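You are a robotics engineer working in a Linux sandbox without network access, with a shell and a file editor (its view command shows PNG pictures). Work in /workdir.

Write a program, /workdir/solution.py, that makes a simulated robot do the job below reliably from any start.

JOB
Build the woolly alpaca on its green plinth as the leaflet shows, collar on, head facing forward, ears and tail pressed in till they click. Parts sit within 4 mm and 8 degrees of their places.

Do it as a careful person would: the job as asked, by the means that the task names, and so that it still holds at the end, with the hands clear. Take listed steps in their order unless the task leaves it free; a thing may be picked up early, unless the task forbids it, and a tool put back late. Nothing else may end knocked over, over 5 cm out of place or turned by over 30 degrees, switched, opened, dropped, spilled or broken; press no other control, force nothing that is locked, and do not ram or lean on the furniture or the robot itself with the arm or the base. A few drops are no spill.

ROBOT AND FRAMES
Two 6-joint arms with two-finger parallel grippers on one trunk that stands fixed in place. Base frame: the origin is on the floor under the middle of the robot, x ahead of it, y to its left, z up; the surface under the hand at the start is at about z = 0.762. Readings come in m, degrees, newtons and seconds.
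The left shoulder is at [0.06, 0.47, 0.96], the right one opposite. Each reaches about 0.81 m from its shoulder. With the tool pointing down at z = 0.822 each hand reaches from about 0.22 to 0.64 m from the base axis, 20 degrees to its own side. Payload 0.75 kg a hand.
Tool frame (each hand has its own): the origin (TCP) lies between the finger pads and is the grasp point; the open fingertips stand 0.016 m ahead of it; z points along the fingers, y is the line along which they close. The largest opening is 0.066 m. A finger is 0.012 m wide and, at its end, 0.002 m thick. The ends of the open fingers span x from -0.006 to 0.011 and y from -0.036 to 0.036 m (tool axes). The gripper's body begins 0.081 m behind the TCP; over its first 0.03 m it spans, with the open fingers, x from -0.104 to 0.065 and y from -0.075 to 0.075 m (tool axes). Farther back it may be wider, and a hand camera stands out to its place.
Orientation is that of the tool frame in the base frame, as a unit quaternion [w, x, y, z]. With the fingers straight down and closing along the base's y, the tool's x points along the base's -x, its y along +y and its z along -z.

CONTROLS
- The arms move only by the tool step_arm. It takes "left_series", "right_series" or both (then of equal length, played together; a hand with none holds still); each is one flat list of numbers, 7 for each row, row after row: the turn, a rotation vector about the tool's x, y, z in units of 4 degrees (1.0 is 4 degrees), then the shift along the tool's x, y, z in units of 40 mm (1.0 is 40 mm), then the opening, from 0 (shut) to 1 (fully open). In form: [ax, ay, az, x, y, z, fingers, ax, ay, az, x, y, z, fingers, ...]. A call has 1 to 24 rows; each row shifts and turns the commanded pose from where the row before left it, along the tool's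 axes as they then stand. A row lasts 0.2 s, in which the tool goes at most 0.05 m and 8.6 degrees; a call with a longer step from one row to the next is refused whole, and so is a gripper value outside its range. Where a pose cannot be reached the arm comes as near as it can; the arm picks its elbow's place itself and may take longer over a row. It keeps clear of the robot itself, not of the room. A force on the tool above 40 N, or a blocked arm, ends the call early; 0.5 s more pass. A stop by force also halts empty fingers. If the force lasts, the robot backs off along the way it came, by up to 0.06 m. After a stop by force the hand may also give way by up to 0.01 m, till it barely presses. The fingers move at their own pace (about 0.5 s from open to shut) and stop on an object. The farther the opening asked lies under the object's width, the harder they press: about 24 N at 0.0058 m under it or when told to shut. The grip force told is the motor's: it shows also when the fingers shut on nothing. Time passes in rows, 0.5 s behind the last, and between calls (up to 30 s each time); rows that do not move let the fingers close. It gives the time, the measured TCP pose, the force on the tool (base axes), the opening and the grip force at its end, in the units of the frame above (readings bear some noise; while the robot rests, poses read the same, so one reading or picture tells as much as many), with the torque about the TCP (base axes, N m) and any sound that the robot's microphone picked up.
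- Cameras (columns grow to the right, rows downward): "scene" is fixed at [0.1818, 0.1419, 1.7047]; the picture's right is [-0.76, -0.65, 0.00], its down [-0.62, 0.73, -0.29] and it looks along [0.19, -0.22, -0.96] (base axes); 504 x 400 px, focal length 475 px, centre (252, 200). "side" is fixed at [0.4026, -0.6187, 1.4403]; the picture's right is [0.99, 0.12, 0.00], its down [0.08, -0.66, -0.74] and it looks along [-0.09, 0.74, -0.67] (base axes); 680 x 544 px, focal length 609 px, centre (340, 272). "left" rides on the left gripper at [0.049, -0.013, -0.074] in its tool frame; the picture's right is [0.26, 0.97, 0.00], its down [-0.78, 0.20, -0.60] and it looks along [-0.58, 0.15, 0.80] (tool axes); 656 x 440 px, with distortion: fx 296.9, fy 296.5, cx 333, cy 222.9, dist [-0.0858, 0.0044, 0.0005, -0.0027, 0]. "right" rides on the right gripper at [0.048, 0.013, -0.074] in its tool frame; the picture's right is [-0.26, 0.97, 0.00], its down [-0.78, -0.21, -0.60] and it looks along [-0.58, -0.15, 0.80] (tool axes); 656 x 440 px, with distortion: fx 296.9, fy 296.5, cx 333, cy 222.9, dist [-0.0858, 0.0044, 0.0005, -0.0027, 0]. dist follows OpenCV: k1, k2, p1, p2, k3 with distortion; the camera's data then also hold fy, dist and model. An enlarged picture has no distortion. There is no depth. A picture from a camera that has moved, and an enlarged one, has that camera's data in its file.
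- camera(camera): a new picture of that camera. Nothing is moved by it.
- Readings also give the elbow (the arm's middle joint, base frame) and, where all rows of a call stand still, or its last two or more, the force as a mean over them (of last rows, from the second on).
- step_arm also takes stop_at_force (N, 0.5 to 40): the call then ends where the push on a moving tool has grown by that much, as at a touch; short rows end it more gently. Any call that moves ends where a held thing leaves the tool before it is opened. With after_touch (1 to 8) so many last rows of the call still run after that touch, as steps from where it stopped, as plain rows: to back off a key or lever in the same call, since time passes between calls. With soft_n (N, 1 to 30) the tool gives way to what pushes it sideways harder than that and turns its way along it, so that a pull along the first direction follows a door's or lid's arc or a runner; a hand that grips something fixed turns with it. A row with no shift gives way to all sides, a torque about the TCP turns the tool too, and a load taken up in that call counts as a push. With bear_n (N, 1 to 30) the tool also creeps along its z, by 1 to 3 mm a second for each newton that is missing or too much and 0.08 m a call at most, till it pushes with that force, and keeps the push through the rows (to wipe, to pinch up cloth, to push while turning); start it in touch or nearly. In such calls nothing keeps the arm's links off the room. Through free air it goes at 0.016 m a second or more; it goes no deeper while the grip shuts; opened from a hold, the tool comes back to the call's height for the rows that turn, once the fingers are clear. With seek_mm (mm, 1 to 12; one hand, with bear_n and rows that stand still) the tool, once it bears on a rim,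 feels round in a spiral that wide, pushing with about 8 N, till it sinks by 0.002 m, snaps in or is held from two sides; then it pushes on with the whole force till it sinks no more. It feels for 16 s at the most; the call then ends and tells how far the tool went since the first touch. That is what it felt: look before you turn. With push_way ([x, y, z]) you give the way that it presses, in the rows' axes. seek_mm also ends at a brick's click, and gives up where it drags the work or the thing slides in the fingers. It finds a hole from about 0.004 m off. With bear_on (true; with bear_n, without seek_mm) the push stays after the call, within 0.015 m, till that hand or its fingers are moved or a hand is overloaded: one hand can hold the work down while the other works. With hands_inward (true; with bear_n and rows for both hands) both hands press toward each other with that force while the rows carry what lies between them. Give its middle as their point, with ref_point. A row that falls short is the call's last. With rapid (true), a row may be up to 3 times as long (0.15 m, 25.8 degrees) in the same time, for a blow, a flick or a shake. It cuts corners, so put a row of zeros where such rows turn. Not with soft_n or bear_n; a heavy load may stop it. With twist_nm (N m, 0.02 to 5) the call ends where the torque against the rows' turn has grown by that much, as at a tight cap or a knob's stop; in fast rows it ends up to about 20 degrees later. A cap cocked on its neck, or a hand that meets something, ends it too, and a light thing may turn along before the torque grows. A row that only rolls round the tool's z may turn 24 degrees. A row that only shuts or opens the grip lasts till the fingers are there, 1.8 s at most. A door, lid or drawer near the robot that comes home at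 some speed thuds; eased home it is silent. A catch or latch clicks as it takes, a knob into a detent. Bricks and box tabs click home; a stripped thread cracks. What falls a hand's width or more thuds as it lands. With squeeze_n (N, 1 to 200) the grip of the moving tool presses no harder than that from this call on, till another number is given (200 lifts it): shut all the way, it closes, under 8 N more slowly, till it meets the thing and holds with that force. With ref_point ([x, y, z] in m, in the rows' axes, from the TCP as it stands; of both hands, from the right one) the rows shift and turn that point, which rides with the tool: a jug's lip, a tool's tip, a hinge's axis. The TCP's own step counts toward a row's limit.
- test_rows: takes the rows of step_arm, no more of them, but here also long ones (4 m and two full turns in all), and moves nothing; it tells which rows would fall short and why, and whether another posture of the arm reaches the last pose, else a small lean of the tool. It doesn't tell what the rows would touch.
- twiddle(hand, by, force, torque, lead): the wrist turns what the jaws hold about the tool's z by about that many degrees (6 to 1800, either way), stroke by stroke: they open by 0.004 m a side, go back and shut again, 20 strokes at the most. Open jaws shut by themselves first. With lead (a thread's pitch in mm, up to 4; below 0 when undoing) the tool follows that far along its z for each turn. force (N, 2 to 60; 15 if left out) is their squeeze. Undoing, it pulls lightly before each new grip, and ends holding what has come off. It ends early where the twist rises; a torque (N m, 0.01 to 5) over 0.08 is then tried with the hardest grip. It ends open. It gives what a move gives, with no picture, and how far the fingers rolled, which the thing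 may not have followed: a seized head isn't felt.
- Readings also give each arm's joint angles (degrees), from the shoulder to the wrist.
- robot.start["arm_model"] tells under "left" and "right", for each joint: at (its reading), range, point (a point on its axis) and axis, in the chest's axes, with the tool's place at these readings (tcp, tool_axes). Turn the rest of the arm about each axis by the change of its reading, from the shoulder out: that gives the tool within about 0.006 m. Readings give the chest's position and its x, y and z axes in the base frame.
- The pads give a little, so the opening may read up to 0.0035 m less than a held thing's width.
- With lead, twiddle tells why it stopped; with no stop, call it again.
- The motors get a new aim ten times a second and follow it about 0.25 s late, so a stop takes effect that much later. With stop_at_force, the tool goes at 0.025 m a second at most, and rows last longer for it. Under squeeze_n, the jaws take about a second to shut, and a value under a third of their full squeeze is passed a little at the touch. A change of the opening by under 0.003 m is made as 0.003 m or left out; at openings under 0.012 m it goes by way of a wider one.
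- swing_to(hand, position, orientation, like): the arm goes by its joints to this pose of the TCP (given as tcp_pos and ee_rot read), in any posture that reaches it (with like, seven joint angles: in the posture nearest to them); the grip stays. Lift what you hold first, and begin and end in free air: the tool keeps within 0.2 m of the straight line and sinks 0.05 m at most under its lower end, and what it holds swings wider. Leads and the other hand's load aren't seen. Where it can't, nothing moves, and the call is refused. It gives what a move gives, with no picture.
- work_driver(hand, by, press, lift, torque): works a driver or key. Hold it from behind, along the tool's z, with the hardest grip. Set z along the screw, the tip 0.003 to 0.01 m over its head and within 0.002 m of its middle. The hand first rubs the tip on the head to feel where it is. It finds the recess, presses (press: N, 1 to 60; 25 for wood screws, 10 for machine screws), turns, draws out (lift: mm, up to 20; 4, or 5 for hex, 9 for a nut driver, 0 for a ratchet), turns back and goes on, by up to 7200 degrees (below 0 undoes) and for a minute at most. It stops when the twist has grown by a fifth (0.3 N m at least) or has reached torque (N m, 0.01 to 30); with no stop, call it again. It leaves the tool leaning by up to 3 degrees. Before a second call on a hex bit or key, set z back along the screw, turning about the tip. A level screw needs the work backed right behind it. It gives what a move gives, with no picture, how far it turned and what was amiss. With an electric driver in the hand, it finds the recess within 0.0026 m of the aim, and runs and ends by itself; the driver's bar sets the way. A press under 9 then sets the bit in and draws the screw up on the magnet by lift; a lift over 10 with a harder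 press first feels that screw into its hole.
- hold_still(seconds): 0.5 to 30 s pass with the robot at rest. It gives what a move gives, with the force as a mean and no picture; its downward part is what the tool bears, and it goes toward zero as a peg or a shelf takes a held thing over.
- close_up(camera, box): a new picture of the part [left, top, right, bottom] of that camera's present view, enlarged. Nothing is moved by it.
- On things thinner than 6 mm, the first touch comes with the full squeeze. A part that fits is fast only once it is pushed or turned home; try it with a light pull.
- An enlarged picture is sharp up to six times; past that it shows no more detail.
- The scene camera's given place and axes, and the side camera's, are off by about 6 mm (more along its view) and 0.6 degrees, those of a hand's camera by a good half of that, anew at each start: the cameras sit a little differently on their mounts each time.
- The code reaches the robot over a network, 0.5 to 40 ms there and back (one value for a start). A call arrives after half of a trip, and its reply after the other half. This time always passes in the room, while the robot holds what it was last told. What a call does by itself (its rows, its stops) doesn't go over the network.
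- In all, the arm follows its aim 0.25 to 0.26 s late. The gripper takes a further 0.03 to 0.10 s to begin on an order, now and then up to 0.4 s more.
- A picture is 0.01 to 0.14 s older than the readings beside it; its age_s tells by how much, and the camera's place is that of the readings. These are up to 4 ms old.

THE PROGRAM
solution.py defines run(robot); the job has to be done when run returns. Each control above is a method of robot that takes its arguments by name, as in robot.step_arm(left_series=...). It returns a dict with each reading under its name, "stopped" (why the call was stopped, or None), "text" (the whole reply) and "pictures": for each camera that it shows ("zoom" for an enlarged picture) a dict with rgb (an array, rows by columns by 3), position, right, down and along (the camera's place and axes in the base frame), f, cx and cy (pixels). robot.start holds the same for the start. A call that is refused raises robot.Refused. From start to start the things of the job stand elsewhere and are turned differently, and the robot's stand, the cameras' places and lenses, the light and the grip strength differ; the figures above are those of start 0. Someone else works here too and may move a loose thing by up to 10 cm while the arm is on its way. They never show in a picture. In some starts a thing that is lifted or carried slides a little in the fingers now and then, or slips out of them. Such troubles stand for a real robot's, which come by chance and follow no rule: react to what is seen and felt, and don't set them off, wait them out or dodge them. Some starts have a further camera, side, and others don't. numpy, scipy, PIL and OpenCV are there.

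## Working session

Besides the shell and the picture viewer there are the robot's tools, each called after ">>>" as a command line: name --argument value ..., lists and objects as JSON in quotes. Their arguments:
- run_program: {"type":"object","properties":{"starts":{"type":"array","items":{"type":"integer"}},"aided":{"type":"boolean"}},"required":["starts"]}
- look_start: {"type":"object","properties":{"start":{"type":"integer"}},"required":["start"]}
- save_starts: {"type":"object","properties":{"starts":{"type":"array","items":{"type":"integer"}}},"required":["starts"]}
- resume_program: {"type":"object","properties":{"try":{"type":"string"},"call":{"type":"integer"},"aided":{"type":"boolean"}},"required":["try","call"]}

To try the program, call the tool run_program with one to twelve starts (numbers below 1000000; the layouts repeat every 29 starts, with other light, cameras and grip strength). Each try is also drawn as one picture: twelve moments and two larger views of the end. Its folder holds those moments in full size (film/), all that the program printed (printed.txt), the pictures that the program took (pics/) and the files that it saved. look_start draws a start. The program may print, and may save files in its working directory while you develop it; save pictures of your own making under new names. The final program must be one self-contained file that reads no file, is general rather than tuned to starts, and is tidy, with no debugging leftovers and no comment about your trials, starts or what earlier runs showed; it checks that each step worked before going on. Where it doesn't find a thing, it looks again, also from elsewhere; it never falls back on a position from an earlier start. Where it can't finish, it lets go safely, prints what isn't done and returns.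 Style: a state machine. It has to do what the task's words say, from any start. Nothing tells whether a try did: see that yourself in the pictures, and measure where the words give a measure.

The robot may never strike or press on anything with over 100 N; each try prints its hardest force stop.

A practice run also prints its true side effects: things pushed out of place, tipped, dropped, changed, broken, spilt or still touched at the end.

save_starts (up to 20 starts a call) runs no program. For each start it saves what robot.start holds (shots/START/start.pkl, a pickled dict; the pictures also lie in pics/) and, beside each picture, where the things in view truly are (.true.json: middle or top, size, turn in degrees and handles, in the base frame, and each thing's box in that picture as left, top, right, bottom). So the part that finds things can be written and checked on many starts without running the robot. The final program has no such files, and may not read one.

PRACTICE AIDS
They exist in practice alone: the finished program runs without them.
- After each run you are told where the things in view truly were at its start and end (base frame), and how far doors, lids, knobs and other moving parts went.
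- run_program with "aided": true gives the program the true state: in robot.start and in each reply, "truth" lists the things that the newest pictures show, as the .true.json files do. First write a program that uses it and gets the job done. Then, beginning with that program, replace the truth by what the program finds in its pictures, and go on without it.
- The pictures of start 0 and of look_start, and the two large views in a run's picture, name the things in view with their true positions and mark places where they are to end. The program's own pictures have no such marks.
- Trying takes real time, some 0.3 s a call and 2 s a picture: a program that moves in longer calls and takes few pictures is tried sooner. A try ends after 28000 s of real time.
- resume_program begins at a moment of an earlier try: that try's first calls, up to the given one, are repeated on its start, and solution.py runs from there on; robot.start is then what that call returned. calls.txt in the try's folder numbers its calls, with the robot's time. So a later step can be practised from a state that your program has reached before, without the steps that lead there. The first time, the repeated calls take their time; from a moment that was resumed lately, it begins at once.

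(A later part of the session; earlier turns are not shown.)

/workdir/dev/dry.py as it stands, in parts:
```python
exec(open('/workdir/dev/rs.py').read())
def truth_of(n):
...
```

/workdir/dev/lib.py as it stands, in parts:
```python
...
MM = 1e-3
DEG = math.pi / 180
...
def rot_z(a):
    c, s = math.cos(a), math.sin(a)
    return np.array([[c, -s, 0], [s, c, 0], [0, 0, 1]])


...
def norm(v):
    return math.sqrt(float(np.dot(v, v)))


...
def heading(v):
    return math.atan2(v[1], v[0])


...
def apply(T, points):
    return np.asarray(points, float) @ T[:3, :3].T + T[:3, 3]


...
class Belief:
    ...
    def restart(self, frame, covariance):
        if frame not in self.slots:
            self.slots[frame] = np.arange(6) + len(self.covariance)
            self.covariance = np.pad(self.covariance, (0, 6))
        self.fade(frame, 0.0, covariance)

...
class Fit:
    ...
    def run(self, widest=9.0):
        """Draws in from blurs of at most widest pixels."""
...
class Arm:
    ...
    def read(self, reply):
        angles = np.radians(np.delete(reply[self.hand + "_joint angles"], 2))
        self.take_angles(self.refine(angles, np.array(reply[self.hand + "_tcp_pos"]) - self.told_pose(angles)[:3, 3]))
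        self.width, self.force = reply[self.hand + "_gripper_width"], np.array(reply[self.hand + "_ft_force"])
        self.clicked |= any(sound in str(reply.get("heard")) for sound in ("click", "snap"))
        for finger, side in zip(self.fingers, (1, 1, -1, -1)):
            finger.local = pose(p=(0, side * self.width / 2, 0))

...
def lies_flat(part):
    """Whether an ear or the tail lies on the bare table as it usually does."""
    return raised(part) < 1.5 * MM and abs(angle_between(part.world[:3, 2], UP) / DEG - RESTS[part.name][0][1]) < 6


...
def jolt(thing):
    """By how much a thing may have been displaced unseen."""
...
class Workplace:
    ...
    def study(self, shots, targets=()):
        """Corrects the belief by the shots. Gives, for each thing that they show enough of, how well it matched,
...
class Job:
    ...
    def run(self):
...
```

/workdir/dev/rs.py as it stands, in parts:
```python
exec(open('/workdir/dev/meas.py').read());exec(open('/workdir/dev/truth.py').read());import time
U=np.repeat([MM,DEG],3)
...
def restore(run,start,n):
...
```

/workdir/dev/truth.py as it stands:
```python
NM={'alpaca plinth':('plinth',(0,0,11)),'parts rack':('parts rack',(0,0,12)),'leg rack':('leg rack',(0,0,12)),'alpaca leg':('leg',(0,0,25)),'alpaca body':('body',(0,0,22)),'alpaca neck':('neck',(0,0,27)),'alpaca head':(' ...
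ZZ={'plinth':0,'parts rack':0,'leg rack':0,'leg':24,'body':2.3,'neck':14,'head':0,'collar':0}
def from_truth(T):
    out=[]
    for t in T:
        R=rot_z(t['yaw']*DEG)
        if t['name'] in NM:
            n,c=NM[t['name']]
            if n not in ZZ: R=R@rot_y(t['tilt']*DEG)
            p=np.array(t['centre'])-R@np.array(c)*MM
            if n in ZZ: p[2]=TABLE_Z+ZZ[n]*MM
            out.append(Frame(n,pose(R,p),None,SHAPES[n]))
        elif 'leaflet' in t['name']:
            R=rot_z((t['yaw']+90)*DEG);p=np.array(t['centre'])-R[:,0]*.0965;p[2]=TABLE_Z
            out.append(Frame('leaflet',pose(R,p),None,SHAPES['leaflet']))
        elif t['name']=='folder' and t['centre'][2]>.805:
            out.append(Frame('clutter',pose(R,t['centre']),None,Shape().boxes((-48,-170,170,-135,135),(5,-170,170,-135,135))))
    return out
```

```bash
cd /workdir && cat > dev/flip.py <<'E'
exec(open('/workdir/dev/rs.py').read())
import re,subprocess
L=subprocess.run(r'grep -E "study \[[0-9]+\] .*\*ear=0\.[0-7]" runs/01[89]_start*/trace.txt | grep -v plinth',shell=True,capture_output=True,text=True,cwd='/workdir').stdout.splitlines()
for l in L:
    m=re.match(r'runs/(\d+)_start(\d+)/trace.txt:\[(\d+)\]',l);run,st,n=map(int,m.groups())
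    try: job,w,shots,tg=restore(run,st,n)
    except Exception as e: print('skip',run,st,n);continue
    part=tg[-1]
    if part.parent is not None: continue
    sc=w.study(shots,tg).get(part,0);T0=part.world
    t=time.process_time()
    out=[]
    # flipped in place
    mid=apply(T0,(0,0,.010));T1=T0.copy();R=rot_z(math.pi);T1[:3,:3]=R@T0[:3,:3];T1[:3,3]=mid+R@(T0[:3,3]-mid)
    part.local=T1;w.belief.restart(part,jolt(part));s2=w.study(shots,tg).get(part,0)
    tr=[x for x in job.truth if x['name']=='alpaca ear'];tr=min(tr,key=lambda x:norm(np.array(x['centre'])-mid)) if tr else None
    def rep(T): 
        if tr is None: return ''
        return 'd%4.1f y%4.0f'%(norm(apply(T,(0,0,.01))-tr['centre'])/MM,(heading(T[:3,2])/DEG-tr['yaw']+180)%360-180)
    print(run,st,n,'%.2f'%sc,rep(T0),'| flipped %.2f'%s2,rep(part.world),'%.1fs'%(time.process_time()-t),'flat' if lies_flat(part) else '')
E
python3 dev/flip.py
```

```text
18 10 491 0.69 d 6.1 y   1 | flipped 0.41 d 6.1 y-179 0.1s flat
18 10 548 0.78 d 6.3 y  -1 | flipped 0.56 d 6.4 y 179 0.1s flat
18 11 631 0.79 d 1.0 y   1 | flipped 0.60 d 1.2 y 180 0.1s flat
18 11 634 0.68 d 1.0 y   0 | flipped 0.41 d 5.0 y-175 0.2s flat
18 12 471 0.69 d 2.2 y  -1 | flipped 0.52 d 2.0 y 178 0.2s flat
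18 12 474 0.74 d 2.2 y  -1 | flipped 0.54 d 2.2 y 178 0.1s flat
18 12 698 0.64 d 3.8 y -91 | flipped 0.48 d 4.7 y  90 0.1s 
18 12 714 0.50 d 4.4 y -95 | flipped 0.47 d 3.2 y  89 0.1s flat
18 13 442 0.01 d52.8 y -92 | flipped 0.02 d52.8 y  88 0.1s flat
18 13 460 0.69 d 6.7 y -89 | flipped 0.41 d 6.7 y  91 0.2s flat
18 14 488 0.76 d 3.4 y  -1 | flipped 0.59 d 3.6 y 177 0.1s flat
18 14 540 0.69 d 4.2 y -82 | flipped 0.54 d 4.0 y  99 0.1s flat
18 14 543 0.75 d 3.9 y -82 | flipped 0.49 d 4.2 y 101 0.1s flat
18 14 548 0.76 d 4.1 y -82 | flipped 0.55 d 6.1 y  98 0.1s flat
18 14 576 0.70 d 4.3 y  89 | flipped 0.48 d 4.1 y -92 0.2s flat
18 14 580 0.74 d 4.4 y  89 | flipped 0.51 d 4.4 y -92 0.1s flat
18 20 42 0.66 d 2.3 y   0 | flipped 0.59 d 1.8 y 177 0.2s flat
18 20 50 0.79 d 2.6 y  -0 | flipped 0.53 d 2.4 y-176 0.2s flat
18 20 76 0.78 d 2.5 y -91 | flipped 0.50 d 1.6 y  88 0.2s flat
18 20 492 0.09 d83.3 y -66 | flipped 0.80 d107.1 y 120 0.2s flat
18 20 511 0.67 d 0.9 y -91 | flipped 0.49 d 0.7 y  88 0.1s flat
18 20 573 0.76 d 1.6 y -90 | flipped 0.58 d 0.5 y  89 0.2s flat
18 20 590 0.76 d 1.6 y -90 | flipped 0.55 d 0.7 y  89 0.2s flat
18 20 607 0.79 d 1.7 y -90 | flipped 0.58 d 0.6 y  89 0.2s flat
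18 20 624 0.77 d 1.6 y -90 | flipped 0.57 d 1.0 y  88 0.2s flat
18 20 658 0.76 d 1.6 y -90 | flipped 0.56 d 0.7 y  88 0.2s flat
18 21 44 0.76 d 2.6 y  -0 | flipped 0.52 d 2.3 y 177 0.1s flat
18 21 46 0.79 d 2.4 y  -1 | flipped 0.55 d 1.4 y 180 0.1s flat
18 21 51 0.76 d 2.3 y  -1 | flipped 0.77 d 2.2 y-180 0.1s flat
18 21 80 0.73 d 2.8 y  91 | flipped 0.50 d 3.0 y -90 0.1s flat
18 21 474 0.61 d 1.1 y  91 | flipped 0.51 d 1.2 y -90 0.1s flat
18 21 534 0.78 d 1.8 y   0 | flipped 0.54 d 2.3 y 174 0.1s flat
18 21 564 0.75 d 1.3 y -91 | flipped 0.46 d 1.3 y  91 0.2s flat
18 21 567 0.76 d 0.9 y -91 | flipped 0.49 d 1.0 y  90 0.1s flat
18 26 472 0.70 d 3.1 y   0 | flipped 0.47 d 2.7 y 179 0.1s flat
18 26 475 0.81 d 3.2 y   0 | flipped 0.58 d 2.9 y 179 0.1s flat
18 26 525 0.68 d 5.8 y  87 | flipped 0.60 d 5.8 y -91 0.1s flat
18 26 553 0.68 d 5.4 y  90 | flipped 0.60 d 5.3 y -91 0.3s flat
19 13 46 0.60 d 5.7 y  -1 | flipped 0.49 d 6.1 y-175 0.2s flat
19 13 49 0.80 d 5.7 y   0 | flipped 0.50 d 6.6 y-178 0.3s flat
19 13 472 0.62 d 4.5 y -90 | flipped 0.51 d 4.6 y  91 0.2s flat
19 15 467 0.47 d 1.6 y-176 | flipped 0.62 d 1.9 y   1 0.1s flat
19 15 486 0.12 d330.8 y  83 | flipped 0.79 d335.5 y -76 0.1s flat
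19 16 515 0.71 d 3.4 y  -0 | flipped 0.59 d 3.5 y 177 0.2s flat
19 17 550 0.78 d 4.9 y   0 | flipped 0.49 d 4.9 y 180 0.2s flat
19 17 604 0.70 d 4.6 y  -0 | flipped 0.49 d 4.7 y 179 0.1s flat
19 18 511 0.57 d 3.4 y  -3 | flipped 0.50 d 3.1 y 179 0.1s 
19 18 530 0.60 d 5.5 y   4 | flipped 0.51 d 5.3 y 173 0.1s 
19 18 641 0.77 d 1.4 y   2 | flipped 0.58 d 2.0 y-178 0.1s flat
19 18 645 0.77 d 1.5 y   2 | flipped 0.52 d 1.5 y 180 0.1s flat
19 20 42 0.66 d 2.8 y   0 | flipped 0.60 d 2.5 y 176 0.2s flat
19 20 44 0.71 d 3.8 y  -1 | flipped 0.60 d 3.0 y 178 0.2s flat
19 20 47 0.72 d 4.1 y  -0 | flipped 0.55 d 3.7 y-180 0.2s flat
19 20 529 0.72 d 2.2 y  90 | flipped 0.52 d 1.9 y -91 0.1s flat
19 20 532 0.75 d 1.9 y  90 | flipped 0.54 d 2.0 y -90 0.1s flat
19 20 583 0.80 d 2.3 y   0 | flipped 0.49 d 2.1 y 179 0.2s flat
19 22 498 0.74 d 1.9 y  -0 | flipped 0.51 d 2.1 y-180 0.1s flat
19 23 44 0.79 d 4.8 y  -0 | flipped 0.49 d 4.9 y-177 0.2s flat
19 23 492 0.55 d 4.5 y -90 | flipped 0.41 d 9.2 y  80 0.1s flat
19 23 512 0.57 d 4.3 y -91 | flipped 0.45 d 4.5 y  91 0.1s flat
19 23 518 0.77 d 4.4 y -91 | flipped 0.44 d 4.4 y  89 0.1s flat
19 23 569 0.58 d 7.9 y   1 | flipped 0.43 d 7.9 y-179 0.2s flat
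19 23 577 0.72 d 5.8 y  -0 | flipped 0.52 d 5.6 y 177 0.2s flat
```

```bash
cd /workdir && cat src/d_arm.py
```

```text
# ----------------------------------------------------------------------------------------------
# The arms
# ----------------------------------------------------------------------------------------------

UPPER_ARM, FOREARM, WRIST_TO_TCP = np.array([0.05955, 0.0, 0.3]), 0.3, 0.1997
LOWEST = np.radians([-175, -104, 2, -175, -105, -175])
HIGHEST = np.radians([175, 70, 178, 175, 126, 175])
DOWN = np.diag([-1.0, 1.0, -1.0])
FULL_OPENING = 0.066
FINGERTIP = np.array([3.5, 0.0, 16.0]) * MM

STIFFNESS = np.array([60.0, 330.0, 220.0, 80.0, 100.0, 12.0])
UNMODELLED = spread(0.5, 0.13)


def finger_shapes(side):
    slices = [(16, -1.5, 8.7, 0, 1.6), (-30, -21.5, 17, 3.7, 24.5), (-47, -29, 28, 5, 27.5), (-69, -22, 16, 6, 26)]
    slices = [(z, x0, x1, side * y0, side * y1) for z, x0, x1, y0, y1 in slices]
    return Shape().boxes(*slices[:2]), Shape().boxes(*slices[1:])


def palm_shape(side):
    blocks = [(-94, -69, -22, 16, -76, 76), (-200, -90, -36, 24, -30, 30), (-140, -92, -120, -66, -23, 23),
              (-140, -116, -66, -36, -20, 20), (-100, -78, 16, 62, 13 * side - 13, 13 * side + 13)]
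    shape = Shape()
    for low, high, *span in blocks:
        shape.boxes((low, *span), (high, *span))
    return shape


FINGER_SHAPES = {side: finger_shapes(side) for side in (1, -1)}
FOREARM_SHAPE = Shape().boxes((-25, -25, 25, -38, 38), (150, -25, 25, -38, 38)).boxes(
    (150, -36, 36, -40, 40), (322, -36, 36, -40, 40))
UPPER_ARM_SHAPE = Shape().boxes((0, -25, 25, -50, 50), (310, -25, 70, -45, 45))


class Linkage(Frame):
    """From an arm's shoulder to its TCP. Its unknowns are the errors of the six joint readings."""

    def __init__(self, side, shoulder):
        super().__init__("linkage", parent=shoulder)
        self.side, self.reading, self.errors = side, np.zeros(6), np.zeros(6)

    def links(self, angles):
        """The upper arm's, forearm's and TCP's poses from the shoulder, and the joints' axes."""
        a, b, c, d, e, f = angles
        upper = rot_z(self.side * a) @ rot_y(b)
        fore = upper @ rot_y(c)
        rolled = fore @ rot_z(self.side * d)
        tool = rolled @ rot_y(e) @ rot_z(self.side * f)
        elbow = upper @ UPPER_ARM
        tcp = elbow + FOREARM * fore[:, 2] + WRIST_TO_TCP * tool[:, 2]
        axes = self.side * UP, upper[:, 1], upper[:, 1], self.side * fore[:, 2], rolled[:, 1], self.side * tool[:, 2]
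        return pose(upper), pose(rolled, elbow), pose(tool, tcp), np.array(axes)

    def tcp(self, angles):
        return self.links(angles)[2]

    def jacobian(self, angles):
        """The TCP's twist for each joint, in the shoulder's axes."""
        _, fore, tool, axes = self.links(angles)
        pivots = np.array([(0, 0, 0), (0, 0, 0), fore[:3, 3]] + [tool[:3, 3] - WRIST_TO_TCP * tool[:3, 2]] * 3)
        return np.vstack([np.cross(axes, tool[:3, 3] - pivots).T, axes.T])

    def solutions(self, T):
        """The joint angles, elbow up, that put the TCP at T from the shoulder."""
        wrist = T[:3, 3] - WRIST_TO_TCP * T[:3, 2]
        upper, kink = norm(UPPER_ARM), math.atan2(UPPER_ARM[0], UPPER_ARM[2])
        cosine = (wrist @ wrist - upper ** 2 - FOREARM ** 2) / (2 * upper * FOREARM)
        if abs(cosine) > 1:
            return []
        bend, waist = math.acos(cosine), heading(wrist)
        lean = (math.atan2(math.hypot(wrist[0], wrist[1]), wrist[2]) - kink
                - math.atan2(FOREARM * math.sin(bend), upper + FOREARM * cosine))
        M = (rot_z(waist) @ rot_y(lean + bend + kink)).T @ T[:3, :3]
        pitch = math.atan2(math.hypot(M[0, 2], M[1, 2]), M[2, 2])
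        return [np.array([self.side * waist, lean, bend + kink, self.side * math.atan2(k * M[1, 2], k * M[0, 2]),
                          k * pitch, self.side * math.atan2(k * M[2, 1], -k * M[2, 0])]) for k in (1, -1)]

    def state(self):
        return self.errors

    def displace(self, state, change):
        self.errors = state + change
        self.local = self.tcp(self.reading + self.errors)

    def change_from(self, state):
        return self.errors - state

    def lever(self, point):
        return super().lever(point) @ self.jacobian(self.reading + self.errors)


class Drive:
    """How the joints trail their commands: they sag under the arm's weight, and turn only once the command has
    crossed a slack that friction leaves. What the commands are truly off by is learnt from every free move."""

    def __init__(self, linkage):
        self.linkage, self.trim = linkage, np.zeros(12)
        self.covariance = np.diag(np.radians([0] * 6 + [0.06] * 6 + [0.03, 0.1, 0.06, 0.03, 0.04, 0.03]) ** 2)
        self.command = None

    def lose_track(self, angles):
        self.command = angles - self.lag(angles)[0]
        self.covariance[:6] = self.covariance[:, :6] = 0
        self.covariance[:6, :6] = spread(5, 0.8, self.linkage.tcp(angles)[:3, 3])

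    def lag(self, angles):
        """The joints' sag, and half their slack."""
        _, fore, tool, axes = self.linkage.links(angles)
        elbow, wrist = fore[:3, 3], tool[:3, 3] - WRIST_TO_TCP * tool[:3, 2]
        hand = wrist + 0.1 * tool[:3, 2]
        levers = elbow + wrist + hand, wrist + hand - 2 * elbow, hand - wrist, hand - wrist
        loads = np.array([0, *(cross(UP, lever) @ axis for lever, axis in zip(levers, axes[1:])), 0])
        sag = loads * (0, 0.89, 0.68, 4.6, 2.6, 0)
        slack = 0.117, max(0.315 + 0.45 * loads[1], 0.4), 0.39, 0.106, 0.175, 0.1
        return np.radians(sag) + self.trim[:6], np.maximum(np.radians(slack) + self.trim[6:], 0.03 * DEG)

    def lead(self, angles, ways):
        """The command under which joints that turn these ways (1, -1, or 0 for still) read these angles."""
        sag, slack = self.lag(angles)
        return angles - sag + ways * slack

    def urge(self, angles, ways):
        """The further lead for joints that stick, so that they already trail these ways by more than their slack."""
        sag, slack = self.lag(angles)
        return ways * np.clip(ways * (self.command + sag - angles) - slack - 0.1 * DEG, 0, 0.5 * DEG)

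    def scatter(self, angles):
        """The covariance of what each move adds to the joints' aim by chance."""
        back = np.linalg.pinv(self.linkage.jacobian(angles), 0.01)
        return back @ spread(0.6, 0.13) @ back.T + np.diag(np.radians([0.05, 0.08, 0.1, 0.05, 0.05, 0.05]) ** 2)

    def best_step(self, angles, lever, wanted):
        """The joints' step that brings lever @ step nearest to what is wanted; joints left still add no scatter."""
        scatter, best = 0.6 * self.scatter(angles), (math.inf, None)
        for free in map(np.array, itertools.product((0, 1), repeat=6)):
            used = lever * free
            step = np.linalg.solve(used.T @ used + 1e-3 * np.eye(6), used.T @ wanted)
            cost = norm(used @ step - wanted) ** 2 + np.trace(used @ scatter @ used.T)
            best = min(best, (cost, step), key=lambda pair: pair[0])
        return best[1]

    def learn(self, angles, ways, travel):
        """Takes in where a free move, travel radians long, has ended, with the joints last turning these ways."""
        self.covariance[6:12, 6:12] += np.eye(6) * (0.01 * DEG) ** 2 * (1 + min(travel / DEG, 60))
        sag, slack = self.lag(angles)
        behind = self.command + sag - angles
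        ways = np.where((ways == 0) & (np.abs(behind) > slack), np.sign(behind), ways)
        offset = np.eye(6)
        offset[:3, 3:] = -skew(self.linkage.tcp(angles)[:3, 3])
        offset = np.linalg.pinv(self.linkage.jacobian(angles), 0.01) @ offset
        turned = ways != 0
        H, surprise = np.hstack([offset, np.eye(6), -np.diag(ways)])[turned], (ways * slack - behind)[turned]
        S = H @ self.covariance @ H.T + self.scatter(angles)[np.ix_(turned, turned)]
        S += np.diag(np.maximum(surprise ** 2 - 5 * np.diag(S), 0))
        gain = self.covariance @ H.T @ np.linalg.inv(S)
        self.covariance -= gain @ S @ gain.T
        self.command, self.trim = self.command + offset @ gain[:6] @ surprise, self.trim + gain[6:] @ surprise


class Halted(Exception):
    """A move was cut short, or there is no way to make it."""


def camera_pose(picture):
    left, _, right = np.linalg.svd(np.array([picture["right"], picture["down"], picture["along"]]).T)
    return pose(left @ right, picture["position"])


class Arm:
    """One arm: where it truly is, what it was told, and how to get it somewhere despite its friction."""

    def __init__(self, robot, hand, belief):
        self.robot, self.hand, self.belief = robot, hand, belief
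        side = 1 if hand == "right" else -1
        self.origin = np.array([0.06, -0.47 * side, 0.96])
        self.shoulder = Frame("shoulder", pose(p=self.origin))
        self.linkage = Linkage(side, self.shoulder)
        self.tool = Frame("tool", parent=self.linkage, shape=palm_shape(side))
        self.fingers = [Frame("finger", parent=self.tool, shape=s) for k in (1, -1) for s in FINGER_SHAPES[k]]
        self.upper = Frame("upper arm", parent=self.shoulder, shape=UPPER_ARM_SHAPE)
        self.fore = Frame("forearm", parent=self.shoulder, shape=FOREARM_SHAPE)
        self.limbs = [self.tool, self.upper, self.fore] + self.fingers
        belief.restart(self.shoulder, spread(2.5, (0.35, 0.35, 0.05)))
        belief.restart(self.linkage, np.diag(np.radians([1.2, 0.7, 0.7, 2.2, 1.4, 1.8]) ** 2))
        belief.restart(self.tool, UNMODELLED)
        self.width = self.opening = FULL_OPENING
        self.force, self.held, self.clicked = np.zeros(3), None, False
        self.read(robot.start)
        self.drive = Drive(self.linkage)
        self.drive.lose_track(self.angles)
        self.lens = {k: v for k, v in robot.start["pictures"][hand].items() if k != "rgb"}
        self.size = robot.start["pictures"][hand]["rgb"].shape[1::-1]
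        self.mount = inverse(self.told_pose(self.angles)) @ camera_pose(self.lens)
        self.camera = Frame(hand, self.mount, self.tool)
        along = np.concatenate([self.mount[:3, 2] * 5 * MM, np.zeros(3)])
        belief.restart(self.camera, spread(2.5, 0.4) + np.outer(along, along))

    @property
    def angles(self):
        return self.linkage.reading

    def told_pose(self, angles):
        return shifted(self.linkage.tcp(angles), self.origin)

    def pose_at(self, angles):
        """Where the tool truly is when the joints read these angles."""
        return self.shoulder.local @ self.linkage.tcp(angles + self.linkage.errors) @ self.tool.local

    def postures(self, T):
        """The readings, within the joints' ranges, that put the tool truly at T."""
        local = inverse(self.shoulder.local) @ T @ inverse(self.tool.local)
        found = [q - self.linkage.errors for q in self.linkage.solutions(local)]
        return [q for q in found if (q > LOWEST + 2.5 * DEG).all() and (q < HIGHEST - 2.5 * DEG).all()]

    def posture_near(self, T, angles):
        """The readings for T that continue from the angles, or None."""
        found = [q for q in self.postures(T) if np.abs(q - angles).max() < 70 * DEG]
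        return min(found, key=lambda q: norm(q - angles), default=None)

    def refine(self, angles, twist):
        """Rounded angles, made to agree with a finer reading of the TCP's position or pose."""
        jacobian = self.linkage.jacobian(angles)[:len(twist)]
        noise = np.diag(np.array([0.05 * MM] * 3 + [0.02 * DEG] * 3)[:len(twist)] / (0.05 * DEG)) ** 2
        return angles + jacobian.T @ np.linalg.solve(jacobian @ jacobian.T + noise, twist)

    def take_angles(self, angles):
        keep = math.exp(-norm(angles - self.angles) / (50 * DEG))
        self.belief.fade(self.tool, keep, (1.005 - keep ** 2) * UNMODELLED)
        self.tool.local = nudged(np.eye(4), keep * twist_between(np.eye(4), self.tool.local))
        self.set_angles(angles)

    def set_angles(self, angles):
        self.linkage.reading = angles
        self.linkage.displace(self.linkage.errors, 0)
        self.upper.local, self.fore.local = self.linkage.links(angles + self.linkage.errors)[:2]

    def read(self, reply):
        angles = np.radians(np.delete(reply[self.hand + "_joint angles"], 2))
        self.take_angles(self.refine(angles, np.array(reply[self.hand + "_tcp_pos"]) - self.told_pose(angles)[:3, 3]))
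        self.width, self.force = reply[self.hand + "_gripper_width"], np.array(reply[self.hand + "_ft_force"])
        self.clicked |= any(sound in str(reply.get("heard")) for sound in ("click", "snap"))
        for finger, side in zip(self.fingers, (1, 1, -1, -1)):
            finger.local = pose(p=(0, side * self.width / 2, 0))

    def read_picture(self, picture):
        told = camera_pose(picture) @ inverse(self.mount)
        self.take_angles(self.refine(self.angles, twist_between(self.told_pose(self.angles), told)))

    def send(self, commands):
        """Plays the joint commands, each in as few rows as it can take."""
        rows, reached = [], []
        for start, end in zip([self.drive.command] + commands, commands):
            twist = twist_between(self.linkage.tcp(start), self.linkage.tcp(end))
            length = max(norm(twist[:3]) / 0.047, norm(twist[3:]) / (8.1 * DEG), np.abs(end - start).max() / (14 * DEG))
            steps = np.linspace(start, end, 2 + int(length))
            poses = [self.linkage.tcp(q) for q in steps]
            rows += [[*(rot_log(A[:3, :3].T @ B[:3, :3]) / (4 * DEG)), *(apply(inverse(A), B[:3, 3]) / 0.04),
                      self.opening / FULL_OPENING] for A, B in zip(poses, poses[1:])]
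            reached += list(steps[1:])
        for k in range(0, len(rows), 24):
            reply = self.robot.step_arm(**{self.hand + "_series": [float(v) for row in rows[k:k + 24] for v in row]})
            self.read(reply)
            last = reached[k:k + 24][-1]
            self.drive.command = min([last] + self.linkage.solutions(self.linkage.tcp(last)),
                                     key=lambda q: norm(q - self.angles))
            if reply["stopped"] or any("out of reach" in key for key in reply):
                self.drive.lose_track(self.angles)
                raise Halted(reply["stopped"] or "out of reach")

    def pace(self, corners, speed):
        """Readings along the corners, speed metres apart at the most, easing off toward the end."""
        dense = np.vstack([np.linspace(a, b, 2 + int(np.abs(b - a).max() / (4 * DEG)))[:-1]
                           for a, b in zip(corners, corners[1:])] + [corners[-1]])
        poses = [self.linkage.tcp(q) for q in dense]
        twists = np.array([twist_between(A, B) for A, B in zip(poses, poses[1:])])
        effort = np.max([np.linalg.norm(twists[:, :3], axis=1) / speed,
                         np.linalg.norm(twists[:, 3:], axis=1) / (7.6 * DEG),
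                         np.abs(np.diff(dense, axis=0)).max(1) / (10 * DEG)], axis=0)
        marks = np.concatenate([[0], np.cumsum(effort + 1e-9)])
        steps = [0.0, 0.5] + [1.0] * max(math.ceil(marks[-1] - 1.4), 0) + [0.6, 0.3]
        when = np.cumsum(steps) * marks[-1] / sum(steps)
        return np.array([np.interp(when, marks, column) for column in dense.T]).T

    def follow(self, path, speed=0.044):
        """Goes through free air along the path of readings."""
        points = self.pace([self.angles] + path, speed)
        steps = np.diff(points, axis=0)
        ways = np.sign(steps) * (np.abs(steps) > 0.01 * DEG)
        self.send([self.drive.lead(points[0], 0.7 * ways[0])] + list(map(self.drive.lead, points[1:], ways)))
        steady = (ways[-1] == ways[-2]) & (np.abs(points[-1] - points[-3]) > 0.4 * DEG)
        self.drive.learn(self.angles, ways[-1] * steady, norm(points[-1] - points[0]))

    def line(self, shift, speed=0.03):
        """Carries the tool straight by the shift, as far as the arm reaches."""
        path, T = [self.angles], self.tool.world
        for share in np.linspace(0, 1, 2 + int(norm(shift) / 0.02))[1:]:
            angles = self.posture_near(shifted(T, share * shift), path[-1])
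            if angles is None:
                break
            path.append(angles)
        self.follow(path, speed)

    def grip(self, opening):
        self.opening = min(opening, FULL_OPENING)
        self.send([self.drive.command])

    def miss(self, goal, point):
        """The twist about the point (tool frame) that would take the tool to the goal."""
        return np.concatenate([apply(goal, point) - apply(self.tool.world, point),
                               twist_between(self.tool.world, goal)[3:]])

    def nudge(self, goal, point, push=None):
        """One short move of the point (tool frame) toward its place. Where it may touch something, push is given:
        with how many newtons it is to press down besides, or zero."""
        before, miss = self.angles, self.miss(goal, point)
        jacobian = self.linkage.lever(apply(self.tool.world, point))
        weights = 1 / np.array([0.5 * MM, 0.5 * MM, 0.8 * MM, 0.6 * DEG, 0.6 * DEG, 0.8 * DEG])
        step = self.drive.best_step(before, weights[:, None] * jacobian, weights * miss)
        if norm(step) > 3 * DEG:
            target = self.posture_near(goal, before)
            step = step * 3 * DEG / norm(step) if target is None else target - before
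        more = -push * jacobian[2] / STIFFNESS if push else self.drive.urge(before, np.sign(step))
        self.send([self.drive.lead(before + step, np.sign(step)) + more])
        if push is None:
            moved = self.angles - before
            self.drive.learn(self.angles, np.sign(moved) * (np.abs(moved) > 0.1 * DEG), norm(moved))

    def settle(self, goal, point, tolerance, stride=0.012, tries=8, push=None):
        """Brings the point (tool frame) to its place, sinking by at most stride a move; tells if it got there."""
        for _ in range(tries + int(max(-self.miss(goal, point)[2], 0) / stride)):
            miss = self.miss(goal, point)
            if norm(miss[:2]) < tolerance and abs(miss[2]) < 1.5 * tolerance and norm(miss[3:]) < 1.2 * DEG:
                return True
            sink = stride if norm(miss[:2]) < max(4 * tolerance, 3 * MM) else 0
            self.nudge(shifted(goal, max(-miss[2] - sink, 0) * UP), point, push)
            if min(sink, -miss[2]) > 7 * MM and self.miss(goal, point)[2] - miss[2] < 1.5 * MM:
                raise Halted("something is in the way")
        return norm(self.miss(goal, point)[:3]) < 2.5 * tolerance

    def rise(self, height, stride):
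        """Draws the fingertips straight up in short moves, out of what they may touch."""
        start = self.tool.world
        for _ in range(3 + int(height / stride)):
            risen = -self.miss(start, FINGERTIP)[2]
            if risen > height - MM:
                break
            self.nudge(shifted(start, min(risen + stride, height) * UP), FINGERTIP, 0)
```

```bash
cd /workdir && cat src/e_plan.py
```

```text
# ----------------------------------------------------------------------------------------------
# Planning: grasps, ways through the air, and places to watch from
# ----------------------------------------------------------------------------------------------

STAND = Frame("stand", shape=Shape().boxes((700, 60, 172, -620, 620), (838, 60, 172, -620, 620)))
ROOM = 0.03
TIP_CORNERS = np.array([(x, y, 16.0) for x in (-1.5, 8.7) for y in (-1, 1)]) * MM
FOLDED = np.radians([(-35, -43, 0, 0, 0, 0), (0, 0, 124, 0, 0, 0)])
TILTS = np.arange(-105, 106, 7.5) * DEG

Hold = namedtuple("Hold", "pose grip width")
Grasp = namedtuple("Grasp", "arm hold opening angles hover")
Setting = namedtuple("Setting", "seat turn opening angles hover")
TABLE = Frame("table")


@lru_cache(maxsize=64)
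def hand_points(palm, opening):
    """Points on a hand (tool frame), and the room that each wants around it."""
    parts = [(palm.cloud(15), 7 * MM)]
    for side, (tip, root) in FINGER_SHAPES.items():
        offset = np.array([0, side * opening / 2, 0])
        parts += [(tip.cloud(4.5) + offset, 0.0), (root.cloud(10) + offset, 2.5 * MM)]
    return np.vstack([p for p, _ in parts]), np.concatenate([np.full(len(p), room) for p, room in parts])


def clearance(arm, angles, opening, solids, load=None, tips=True):
    """The room left around the arm at these readings; load is points of a held part in the tool frame."""
    points, wanted = hand_points(arm.tool.shape, round(opening, 3))
    if load is not None:
        points, wanted = np.vstack([points, load]), np.concatenate([wanted, np.zeros(len(load))])
    _, fore, tool, _ = arm.linkage.links(angles + arm.linkage.errors)
    forearm = apply(arm.shoulder.local @ fore, FOREARM_SHAPE.cloud(35))
    points = np.vstack([apply(arm.shoulder.local @ tool @ arm.tool.local, points), forearm])
    wanted = np.concatenate([wanted, np.full(len(forearm), 10 * MM)])
    height = points[:, 2] - TABLE_Z - wanted
    if not tips:
        height = height[wanted > 0]
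    return min((solids.distances(points, ROOM + 10 * MM) - wanted).min(), height.min(), ROOM)


def posture_cost(angles):
    """Grows toward the stretched arm, the straight wrist and the far-rolled forearm."""
    _, _, elbow, roll, pitch, spin = np.abs(angles) / DEG
    if elbow < 23 or pitch < 9 or spin > 168:
        return math.inf
    return (max(50 - elbow, 0) / 20) ** 2 + (max(28 - pitch, 0) / 13) ** 2 + (roll / 75) ** 2 + 0.3 * (spin / 180) ** 2


def best_posture(arm, T):
    return min(((posture_cost(q), q) for q in arm.postures(T)), key=lambda pair: pair[0], default=(math.inf, None))


def crowding(room):
    return math.inf if room < 0.6 * MM else 3 * max(1 - room / (7 * MM), 0) ** 2


def way_out(arm, T, angles, opening, solids, least, load=None, way=UP):
    """The least room on the straight way out from T, and the readings where the hand is well clear."""
    room, hover = ROOM, None
    for rise in np.arange(0, least + 0.065, 0.011):
        angles = arm.posture_near(shifted(T, rise * way), angles)
        if angles is None or angles[2] < 17 * DEG:
            break
        here = clearance(arm, angles, opening, solids, load if rise >= least else None, tips=rise > 0)
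        room = min(room, here)
        if room < -2.5 * MM:
            break
        if rise >= least:
            hover = angles
            if here > 14 * MM:
                break
    return (room, hover) if hover is not None else (-math.inf, None)


def seat_pose(seat, turn=0.0):
    return seat.base.world @ seat.local @ pose(rot_z(turn))


def lowest_tip(T, width):
    """How high above the table the lower of the fingertips is, opened around something that wide."""
    return apply(T, TIP_CORNERS * (1, (width / 2 + 5), 1))[:, 2].min() - TABLE_Z


def make_hold(place, R, grip, width, depth, least=2.0):
    """The hold, with the tool turned by R, of a part that is at the place; None if the table keeps the fingertips
    from reaching the least depth."""
    grip, downward = np.array(grip) * MM, -(place[:3, :3] @ R)[2, 2]
    spare = lowest_tip(place @ pose(R, grip - R @ FINGERTIP), width) - 1.5 * MM
    depth = min(depth * MM, spare / max(downward, 0.05))
    if depth < least * MM or downward < -0.1:
        return None
    return Hold(pose(R, grip - R @ (FINGERTIP - (0.12 * depth, 0, depth))), grip, width)


def tilt_cost(handling, tilt):
    return ((abs(tilt) / DEG - handling.tilt) / 30) ** 2 + min(max(-tilt / (20 * DEG), 0), 1.5)


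def usual_holds(part):
    """The holds in which a part is set into the alpaca: cost, a key for those that are alike there, and hold."""
    handling, upward = HANDLING[part.name], part.world[2, :3]
    spins = [(k * 2 * math.pi / handling.spins, 0.0) for k in range(handling.spins)]
    if handling.spins > 4 and abs(upward[2]) < 0.8:
        spins = [(heading(upward) + side + lean * DEG, (lean / 12) ** 2)
                 for side in (0, math.pi) for lean in (0, 10, -10, 20, -20, 30, -30)]
    for (spin, lean_cost), tilt in itertools.product(spins, TILTS):
        hold = make_hold(part.world, rot_z(spin) @ rot_y(-tilt) @ DOWN, handling.grip, handling.width, handling.depth)
        if hold:
            yield tilt_cost(handling, tilt) + lean_cost, (tilt, spin * (handling.turns <= 4)), hold


def moving_holds(part):
    """The holds in which a part can be moved about on the table, likewise."""
    R = part.world[:3, :3]
    found = [(0.3 * cost + max(1 + (R @ hold.pose[:3, 2])[2], 0), hold) for cost, _, hold in usual_holds(part)]
    level = rot_z(heading(R[2]) * (part.name in ROUND + ("neck",) and abs(R[2, 2]) < 0.98))
    for (grip, width, line), side in itertools.product(OTHER_PINCHES.get(part.name, ()), (1, -1)):
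        closing, depth = side * level @ line, HANDLING[part.name].depth
        down = unit((R[2] @ closing) * closing - R[2])
        for tilt in np.arange(-48, 49, 6) * DEG if abs(R[2] @ closing) < 0.5 else ():
            turned = np.c_[cross(closing, down), closing, down] @ rot_y(tilt)
            hold = make_hold(part.world, turned, level @ grip, width, depth, 0.5)
            found.append((2.2 + tilt ** 2 + 2 * closing[2] ** 2 + 3 * (R[2] @ closing) ** 2 + 3 / width, hold))
    return [(cost, key, hold) for key, (cost, hold) in enumerate(found) if hold]


def righting_rolls(part):
    """For a body or head that has rolled over: how it is stood on an edge, to fall a quarter turn toward upright."""
    upward = part.world[2, :3]
    if part.name not in ("body", "head") or abs(upward[1]) < 0.7 and upward[2] > -0.7:
        return []
    return [125, -125] if upward[2] <= -0.7 else [math.copysign(35, upward[1])]


def toppled(part):
    """The rest into which a part falls that stands on an edge."""
    T, corners = part.world, apply(part.world, part.shape.corners)
    roll, edge = math.atan2(T[2, 1], T[2, 2]), corners[np.argmin(corners[:, 2])]
    fall = wrap(roll, math.pi / 2)
    spot = edge + rot_exp(-fall * T[:3, 0]) @ (apply(T, hub(part)) - edge)
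    return resting(part, (roll - fall) / DEG, 0, heading(T[:3, 0]), spot)


class Planner:
    """Weighs the ways to take one part and set it into a seat, among things that stand still.
    With leeway it makes do with that much less room than usual; with less than none, its grasps have some to spare."""

    def __init__(self, part, things, arms, leeway=0.0):
        self.part, self.handling, self.arms, self.leeway = part, HANDLING[part.name], arms, leeway
        self.held = any(arm.held is part for arm in arms)
        self.others, self.grasps = [t for t in things if t is not part], {}
        self.around, self.all = Solids(self.others + [STAND]), Solids(self.others + [STAND, part])

    def try_grasp(self, arm, hold, angles):
        best, T = (math.inf, None), self.part.world @ hold.pose
        for gap in (11, 7, 4.5, 2.5):
            opening = min((hold.width + 2 * gap) * MM, FULL_OPENING)
            floor = crowding(gap * MM + self.leeway) + 0.02 * (11 - gap)
            if floor >= best[0]:
                break
            room, hover = way_out(arm, T, angles, opening, self.all, 0.03)
            cost = max(crowding(room + self.leeway), floor)
            if cost < best[0]:
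                best = cost, Grasp(arm, hold, opening, angles, hover)
        return best

    def tool_for(self, hold, seat, turn):
        """Where the tool lets go of the part; one that has shifted in the fingers may be let go a little high."""
        return shifted(seat_pose(seat, turn) @ hold.pose, self.held * (6 if seat.base is TABLE else 2.5) * MM * UP)

    def try_setting(self, arm, hold, seat, turn, angles):
        best, T = (math.inf, None), self.tool_for(hold, seat, turn)
        load = apply(inverse(hold.pose), self.part.shape.cloud(6))
        least = 0.02 if seat.base is TABLE else (self.handling.travel + 8) * MM
        for gap in (5, 2.5):
            opening = min((hold.width + 2 * gap) * MM, FULL_OPENING)
            room, hover = way_out(arm, T, angles, opening, self.around, least, load)
            if seat.name == "edge":
                room = min(room, way_out(arm, T, angles, opening, self.around, 0.04, way=-T[:3, 2])[0])
            cost = crowding(room + max(self.leeway, 0)) + 0.15 * (5 - gap)
            if cost < best[0]:
                best = cost, Setting(seat, turn, opening, angles, hover)
            if room > 5 * MM:
                break
        return best

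    def turns(self, arm, hold, seats):
        """The reachable ways to have the part in a seat, with their postures' costs."""
        found = []
        for seat, turn in itertools.product(seats, np.arange(self.handling.turns) * 2 * math.pi / self.handling.turns):
            T = self.tool_for(hold, seat, turn)
            cost, angles = best_posture(arm, T)
            spare = lowest_tip(T, hold.width) if cost < 8 else 0
            if spare > 0:
                found.append((cost + self.held * max(2 - spare / (3.5 * MM), 0), seat, turn, angles))
        return sorted(found, key=lambda option: option[0])

    def setting(self, arm, hold, seats, limit=math.inf):
        """The cost and the best setting of the part held so."""
        best = limit, None
        for cost, seat, turn, angles in self.turns(arm, hold, seats):
            if cost >= best[0]:
                break
            extra, setting = self.try_setting(arm, hold, seat, turn, angles)
            if cost + extra < best[0]:
                best = cost + extra, setting
        return best

    def reachable(self, holds):
        """The holds that an arm reaches, cheapest first."""
        found = []
        for (wish, key, hold), arm in itertools.product(holds, self.arms):
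            cost, angles = best_posture(arm, self.part.world @ hold.pose)
            if cost < 8:
                found.append((0.6 * cost + wish, arm, key, hold, angles))
        return sorted(found, key=lambda option: option[0])

    def plan(self, holds, seats, limit):
        """The cost, grasp and setting of the best way; the last two are None if none is under the limit."""
        best, least = (limit, None, None), {}
        for cost, arm, key, hold, angles in holds:
            if cost + least.get((arm, key), 0) >= best[0]:
                continue
            if (arm, id(hold)) not in self.grasps:
                self.grasps[arm, id(hold)] = self.try_grasp(arm, hold, angles)
            extra, grasp = self.grasps[arm, id(hold)]
            if cost + extra + least.get((arm, key), 0) < best[0]:
                least[arm, key], setting = self.setting(arm, hold, seats, best[0] - cost - extra)
                if setting:
                    best = cost + extra + least[arm, key], grasp, setting
        return best

    def direct(self, seats, limit=12.0):
        self.grasps = {}
        return self.plan(self.reachable(usual_holds(self.part)), seats, limit)

    def easiest(self, limit):
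        """The cost of the easiest way to lift the part, or the limit."""
        for cost, arm, _, hold, angles in self.reachable(moving_holds(self.part)):
            if cost < limit:
                limit = min(limit, cost + self.try_grasp(arm, hold, angles)[0])
        return limit

    def suitable(self, seats):
        """The holds that suit a seat wherever the part lies now: cost, arm and hold."""
        found, handling = [], self.handling
        for arm, tilt in itertools.product(self.arms, TILTS[::2]):
            for spin in (0, math.pi):
                hold = make_hold(pose(p=2 * UP), rot_z(spin) @ rot_y(-tilt) @ DOWN, *handling[:2], handling.depth)
                if hold and (spin == 0 or handling.turns == 1):
                    cost = tilt_cost(handling, tilt)
                    cost += self.setting(arm, hold, seats, 8 - cost)[0]
                if hold and cost < 7.99:
                    found.append((cost, arm, hold))
        return found

    def put_down(self, arm, hold, spots):
        """A setting on the table for the part as it is held, in its usual rest if that can be."""
        for roll, pitch, _ in RESTS[self.part.name]:
            seats = [Seat("table", TABLE, resting(self.part, roll, pitch, yaw * DEG, spot))
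                     for _, spot in spots for yaw in range(0, 360, 30)]
            for k in range(0, len(seats), 12):
                setting = self.setting(arm, hold, seats[k:k + 12], 8)[1]
                if setting:
                    return setting
        return None

    def onward(self, place, suitable):
        """The cost of taking the part on from the place in one of the suitable holds."""
        planner = Planner(Frame(self.part.name, place, shape=self.part.shape), self.others, self.arms, self.leeway)
        ways, best = [], math.inf
        for wish, arm, hold in suitable:
            lowered = make_hold(place, hold.pose[:3, :3], *self.handling[:2], self.handling.depth)
            if lowered and (place @ hold.pose)[2, 2] < -0.65:
                cost, angles = best_posture(arm, place @ lowered.pose)
                ways.append((wish + 0.6 * cost, arm, lowered, angles))
        for cost, arm, hold, angles in sorted(ways, key=lambda way: way[0])[:6]:
            if cost < min(best, 8):
                best = min(best, cost + planner.try_grasp(arm, hold, angles)[0])
        return best

    def detour(self, seats, spots, later=None):
        """The best way to set the part down at one of the spots, so that it can go on to a seat from there:
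        now, or among the things that a later planner knows."""
        later = later or self
        suitable, stops = later.suitable(seats), []
        for (spot_cost, spot), yaw in itertools.product(spots, np.arange(0, 360, 15) * DEG):
            place = resting(self.part, *RESTS[self.part.name][0][:2], yaw, spot)
            cost = spot_cost + (later.onward(place, suitable) if seats else 0)
            edges = [Seat("edge", TABLE, resting(self.part, roll, 0, yaw, spot)) for roll in righting_rolls(self.part)]
            stops += [(min(cost, spot_cost + 4), seat) for seat in edges] or [(cost, Seat("table", TABLE, place))]
        self.grasps = {}
        holds, best = self.reachable(moving_holds(self.part)), (16.0, None, None)
        for onward, seat in sorted(stops, key=lambda pair: pair[0])[:300 if righting_rolls(self.part) else 60]:
            if 1.5 * onward < best[0] - 0.7:
                cost, grasp, setting = self.plan(holds, [seat], best[0] - 0.7 - 1.5 * onward)
                best = (cost + 1.5 * onward, grasp, setting) if grasp else best
        return best


def way_room(arm, path, solids, load):
    """By how much the path has more room than it should: 2 cm, or less where it nears a tight end."""
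    dense = np.vstack([np.linspace(a, b, 2 + int(np.abs((b - a) * (1, 1, 1, 0.4, 0.5, 0.25)).max() / (2.5 * DEG)))
                       for a, b in zip(path, path[1:])])
    places = np.array([arm.pose_at(q)[:3, 3] for q in dense])
    gone = np.concatenate([[0], np.cumsum(np.linalg.norm(np.diff(places, axis=0), axis=1))])
    first, last = (clearance(arm, q, arm.width, solids, load) for q in (path[0], path[-1]))
    wanted = np.minimum(np.minimum(first + 0.12 * gone, last + 0.12 * (gone[-1] - gone)) - 2.5 * MM, 0.02)
    worst = ROOM
    for angles, need in zip(dense, wanted):
        worst = min(worst, clearance(arm, angles, arm.width, solids, load) - need)
        if worst < -0.025:
            break
    return worst


def find_way(arm, goal, solids, load=None):
    """A path of readings to the goal, over things if need be, and its spare room."""
    start, middle = arm.angles, (arm.angles + goal) / 2
    paths = [[goal]]
    for shoulder, elbow, waist in ((-5, 2, 0), (-11, 7, 0), (-18, 15, 0), (-16, 4, 0), (-28, 26, 0), (-28, 12, 0),
                                   (-30, 30, -15), (-42, 38, -8), (-50, 36, -20)):
        lift = np.radians([waist, shoulder, elbow, 0, 0, 0])
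        vias = ([middle], [0.8 * start + 0.2 * goal], [0.2 * start + 0.8 * goal], [start, goal])
        paths += [[np.clip(q + lift, np.minimum(q, FOLDED[0]), np.maximum(q, FOLDED[1])) for q in via] + [goal]
                  for via in vias]
    best = None, -math.inf
    for path in paths:
        room = way_room(arm, [start] + path, solids, load)
        if room > best[1]:
            best = path, room
        if room >= 0:
            break
    return best


def viewing_pose(arm, target, bearing, elevation, distance, roll=0.0):
    """The tool's pose that has the target in the clear part of its camera's picture, seen along the bearing."""
    sight = rot_z(bearing) @ rot_y(elevation) @ np.array([1.0, 0, 0])
    frame = rot_z(bearing) @ rot_y(elevation - math.pi / 2) @ DOWN @ rot_z(roll)
    mount = arm.camera.local
    R = frame @ rot_between(mount[:3, :3] @ unit((0, -0.36, 1)), UP)
    return pose(R, target - distance * sight - R @ mount[:3, 3])
```

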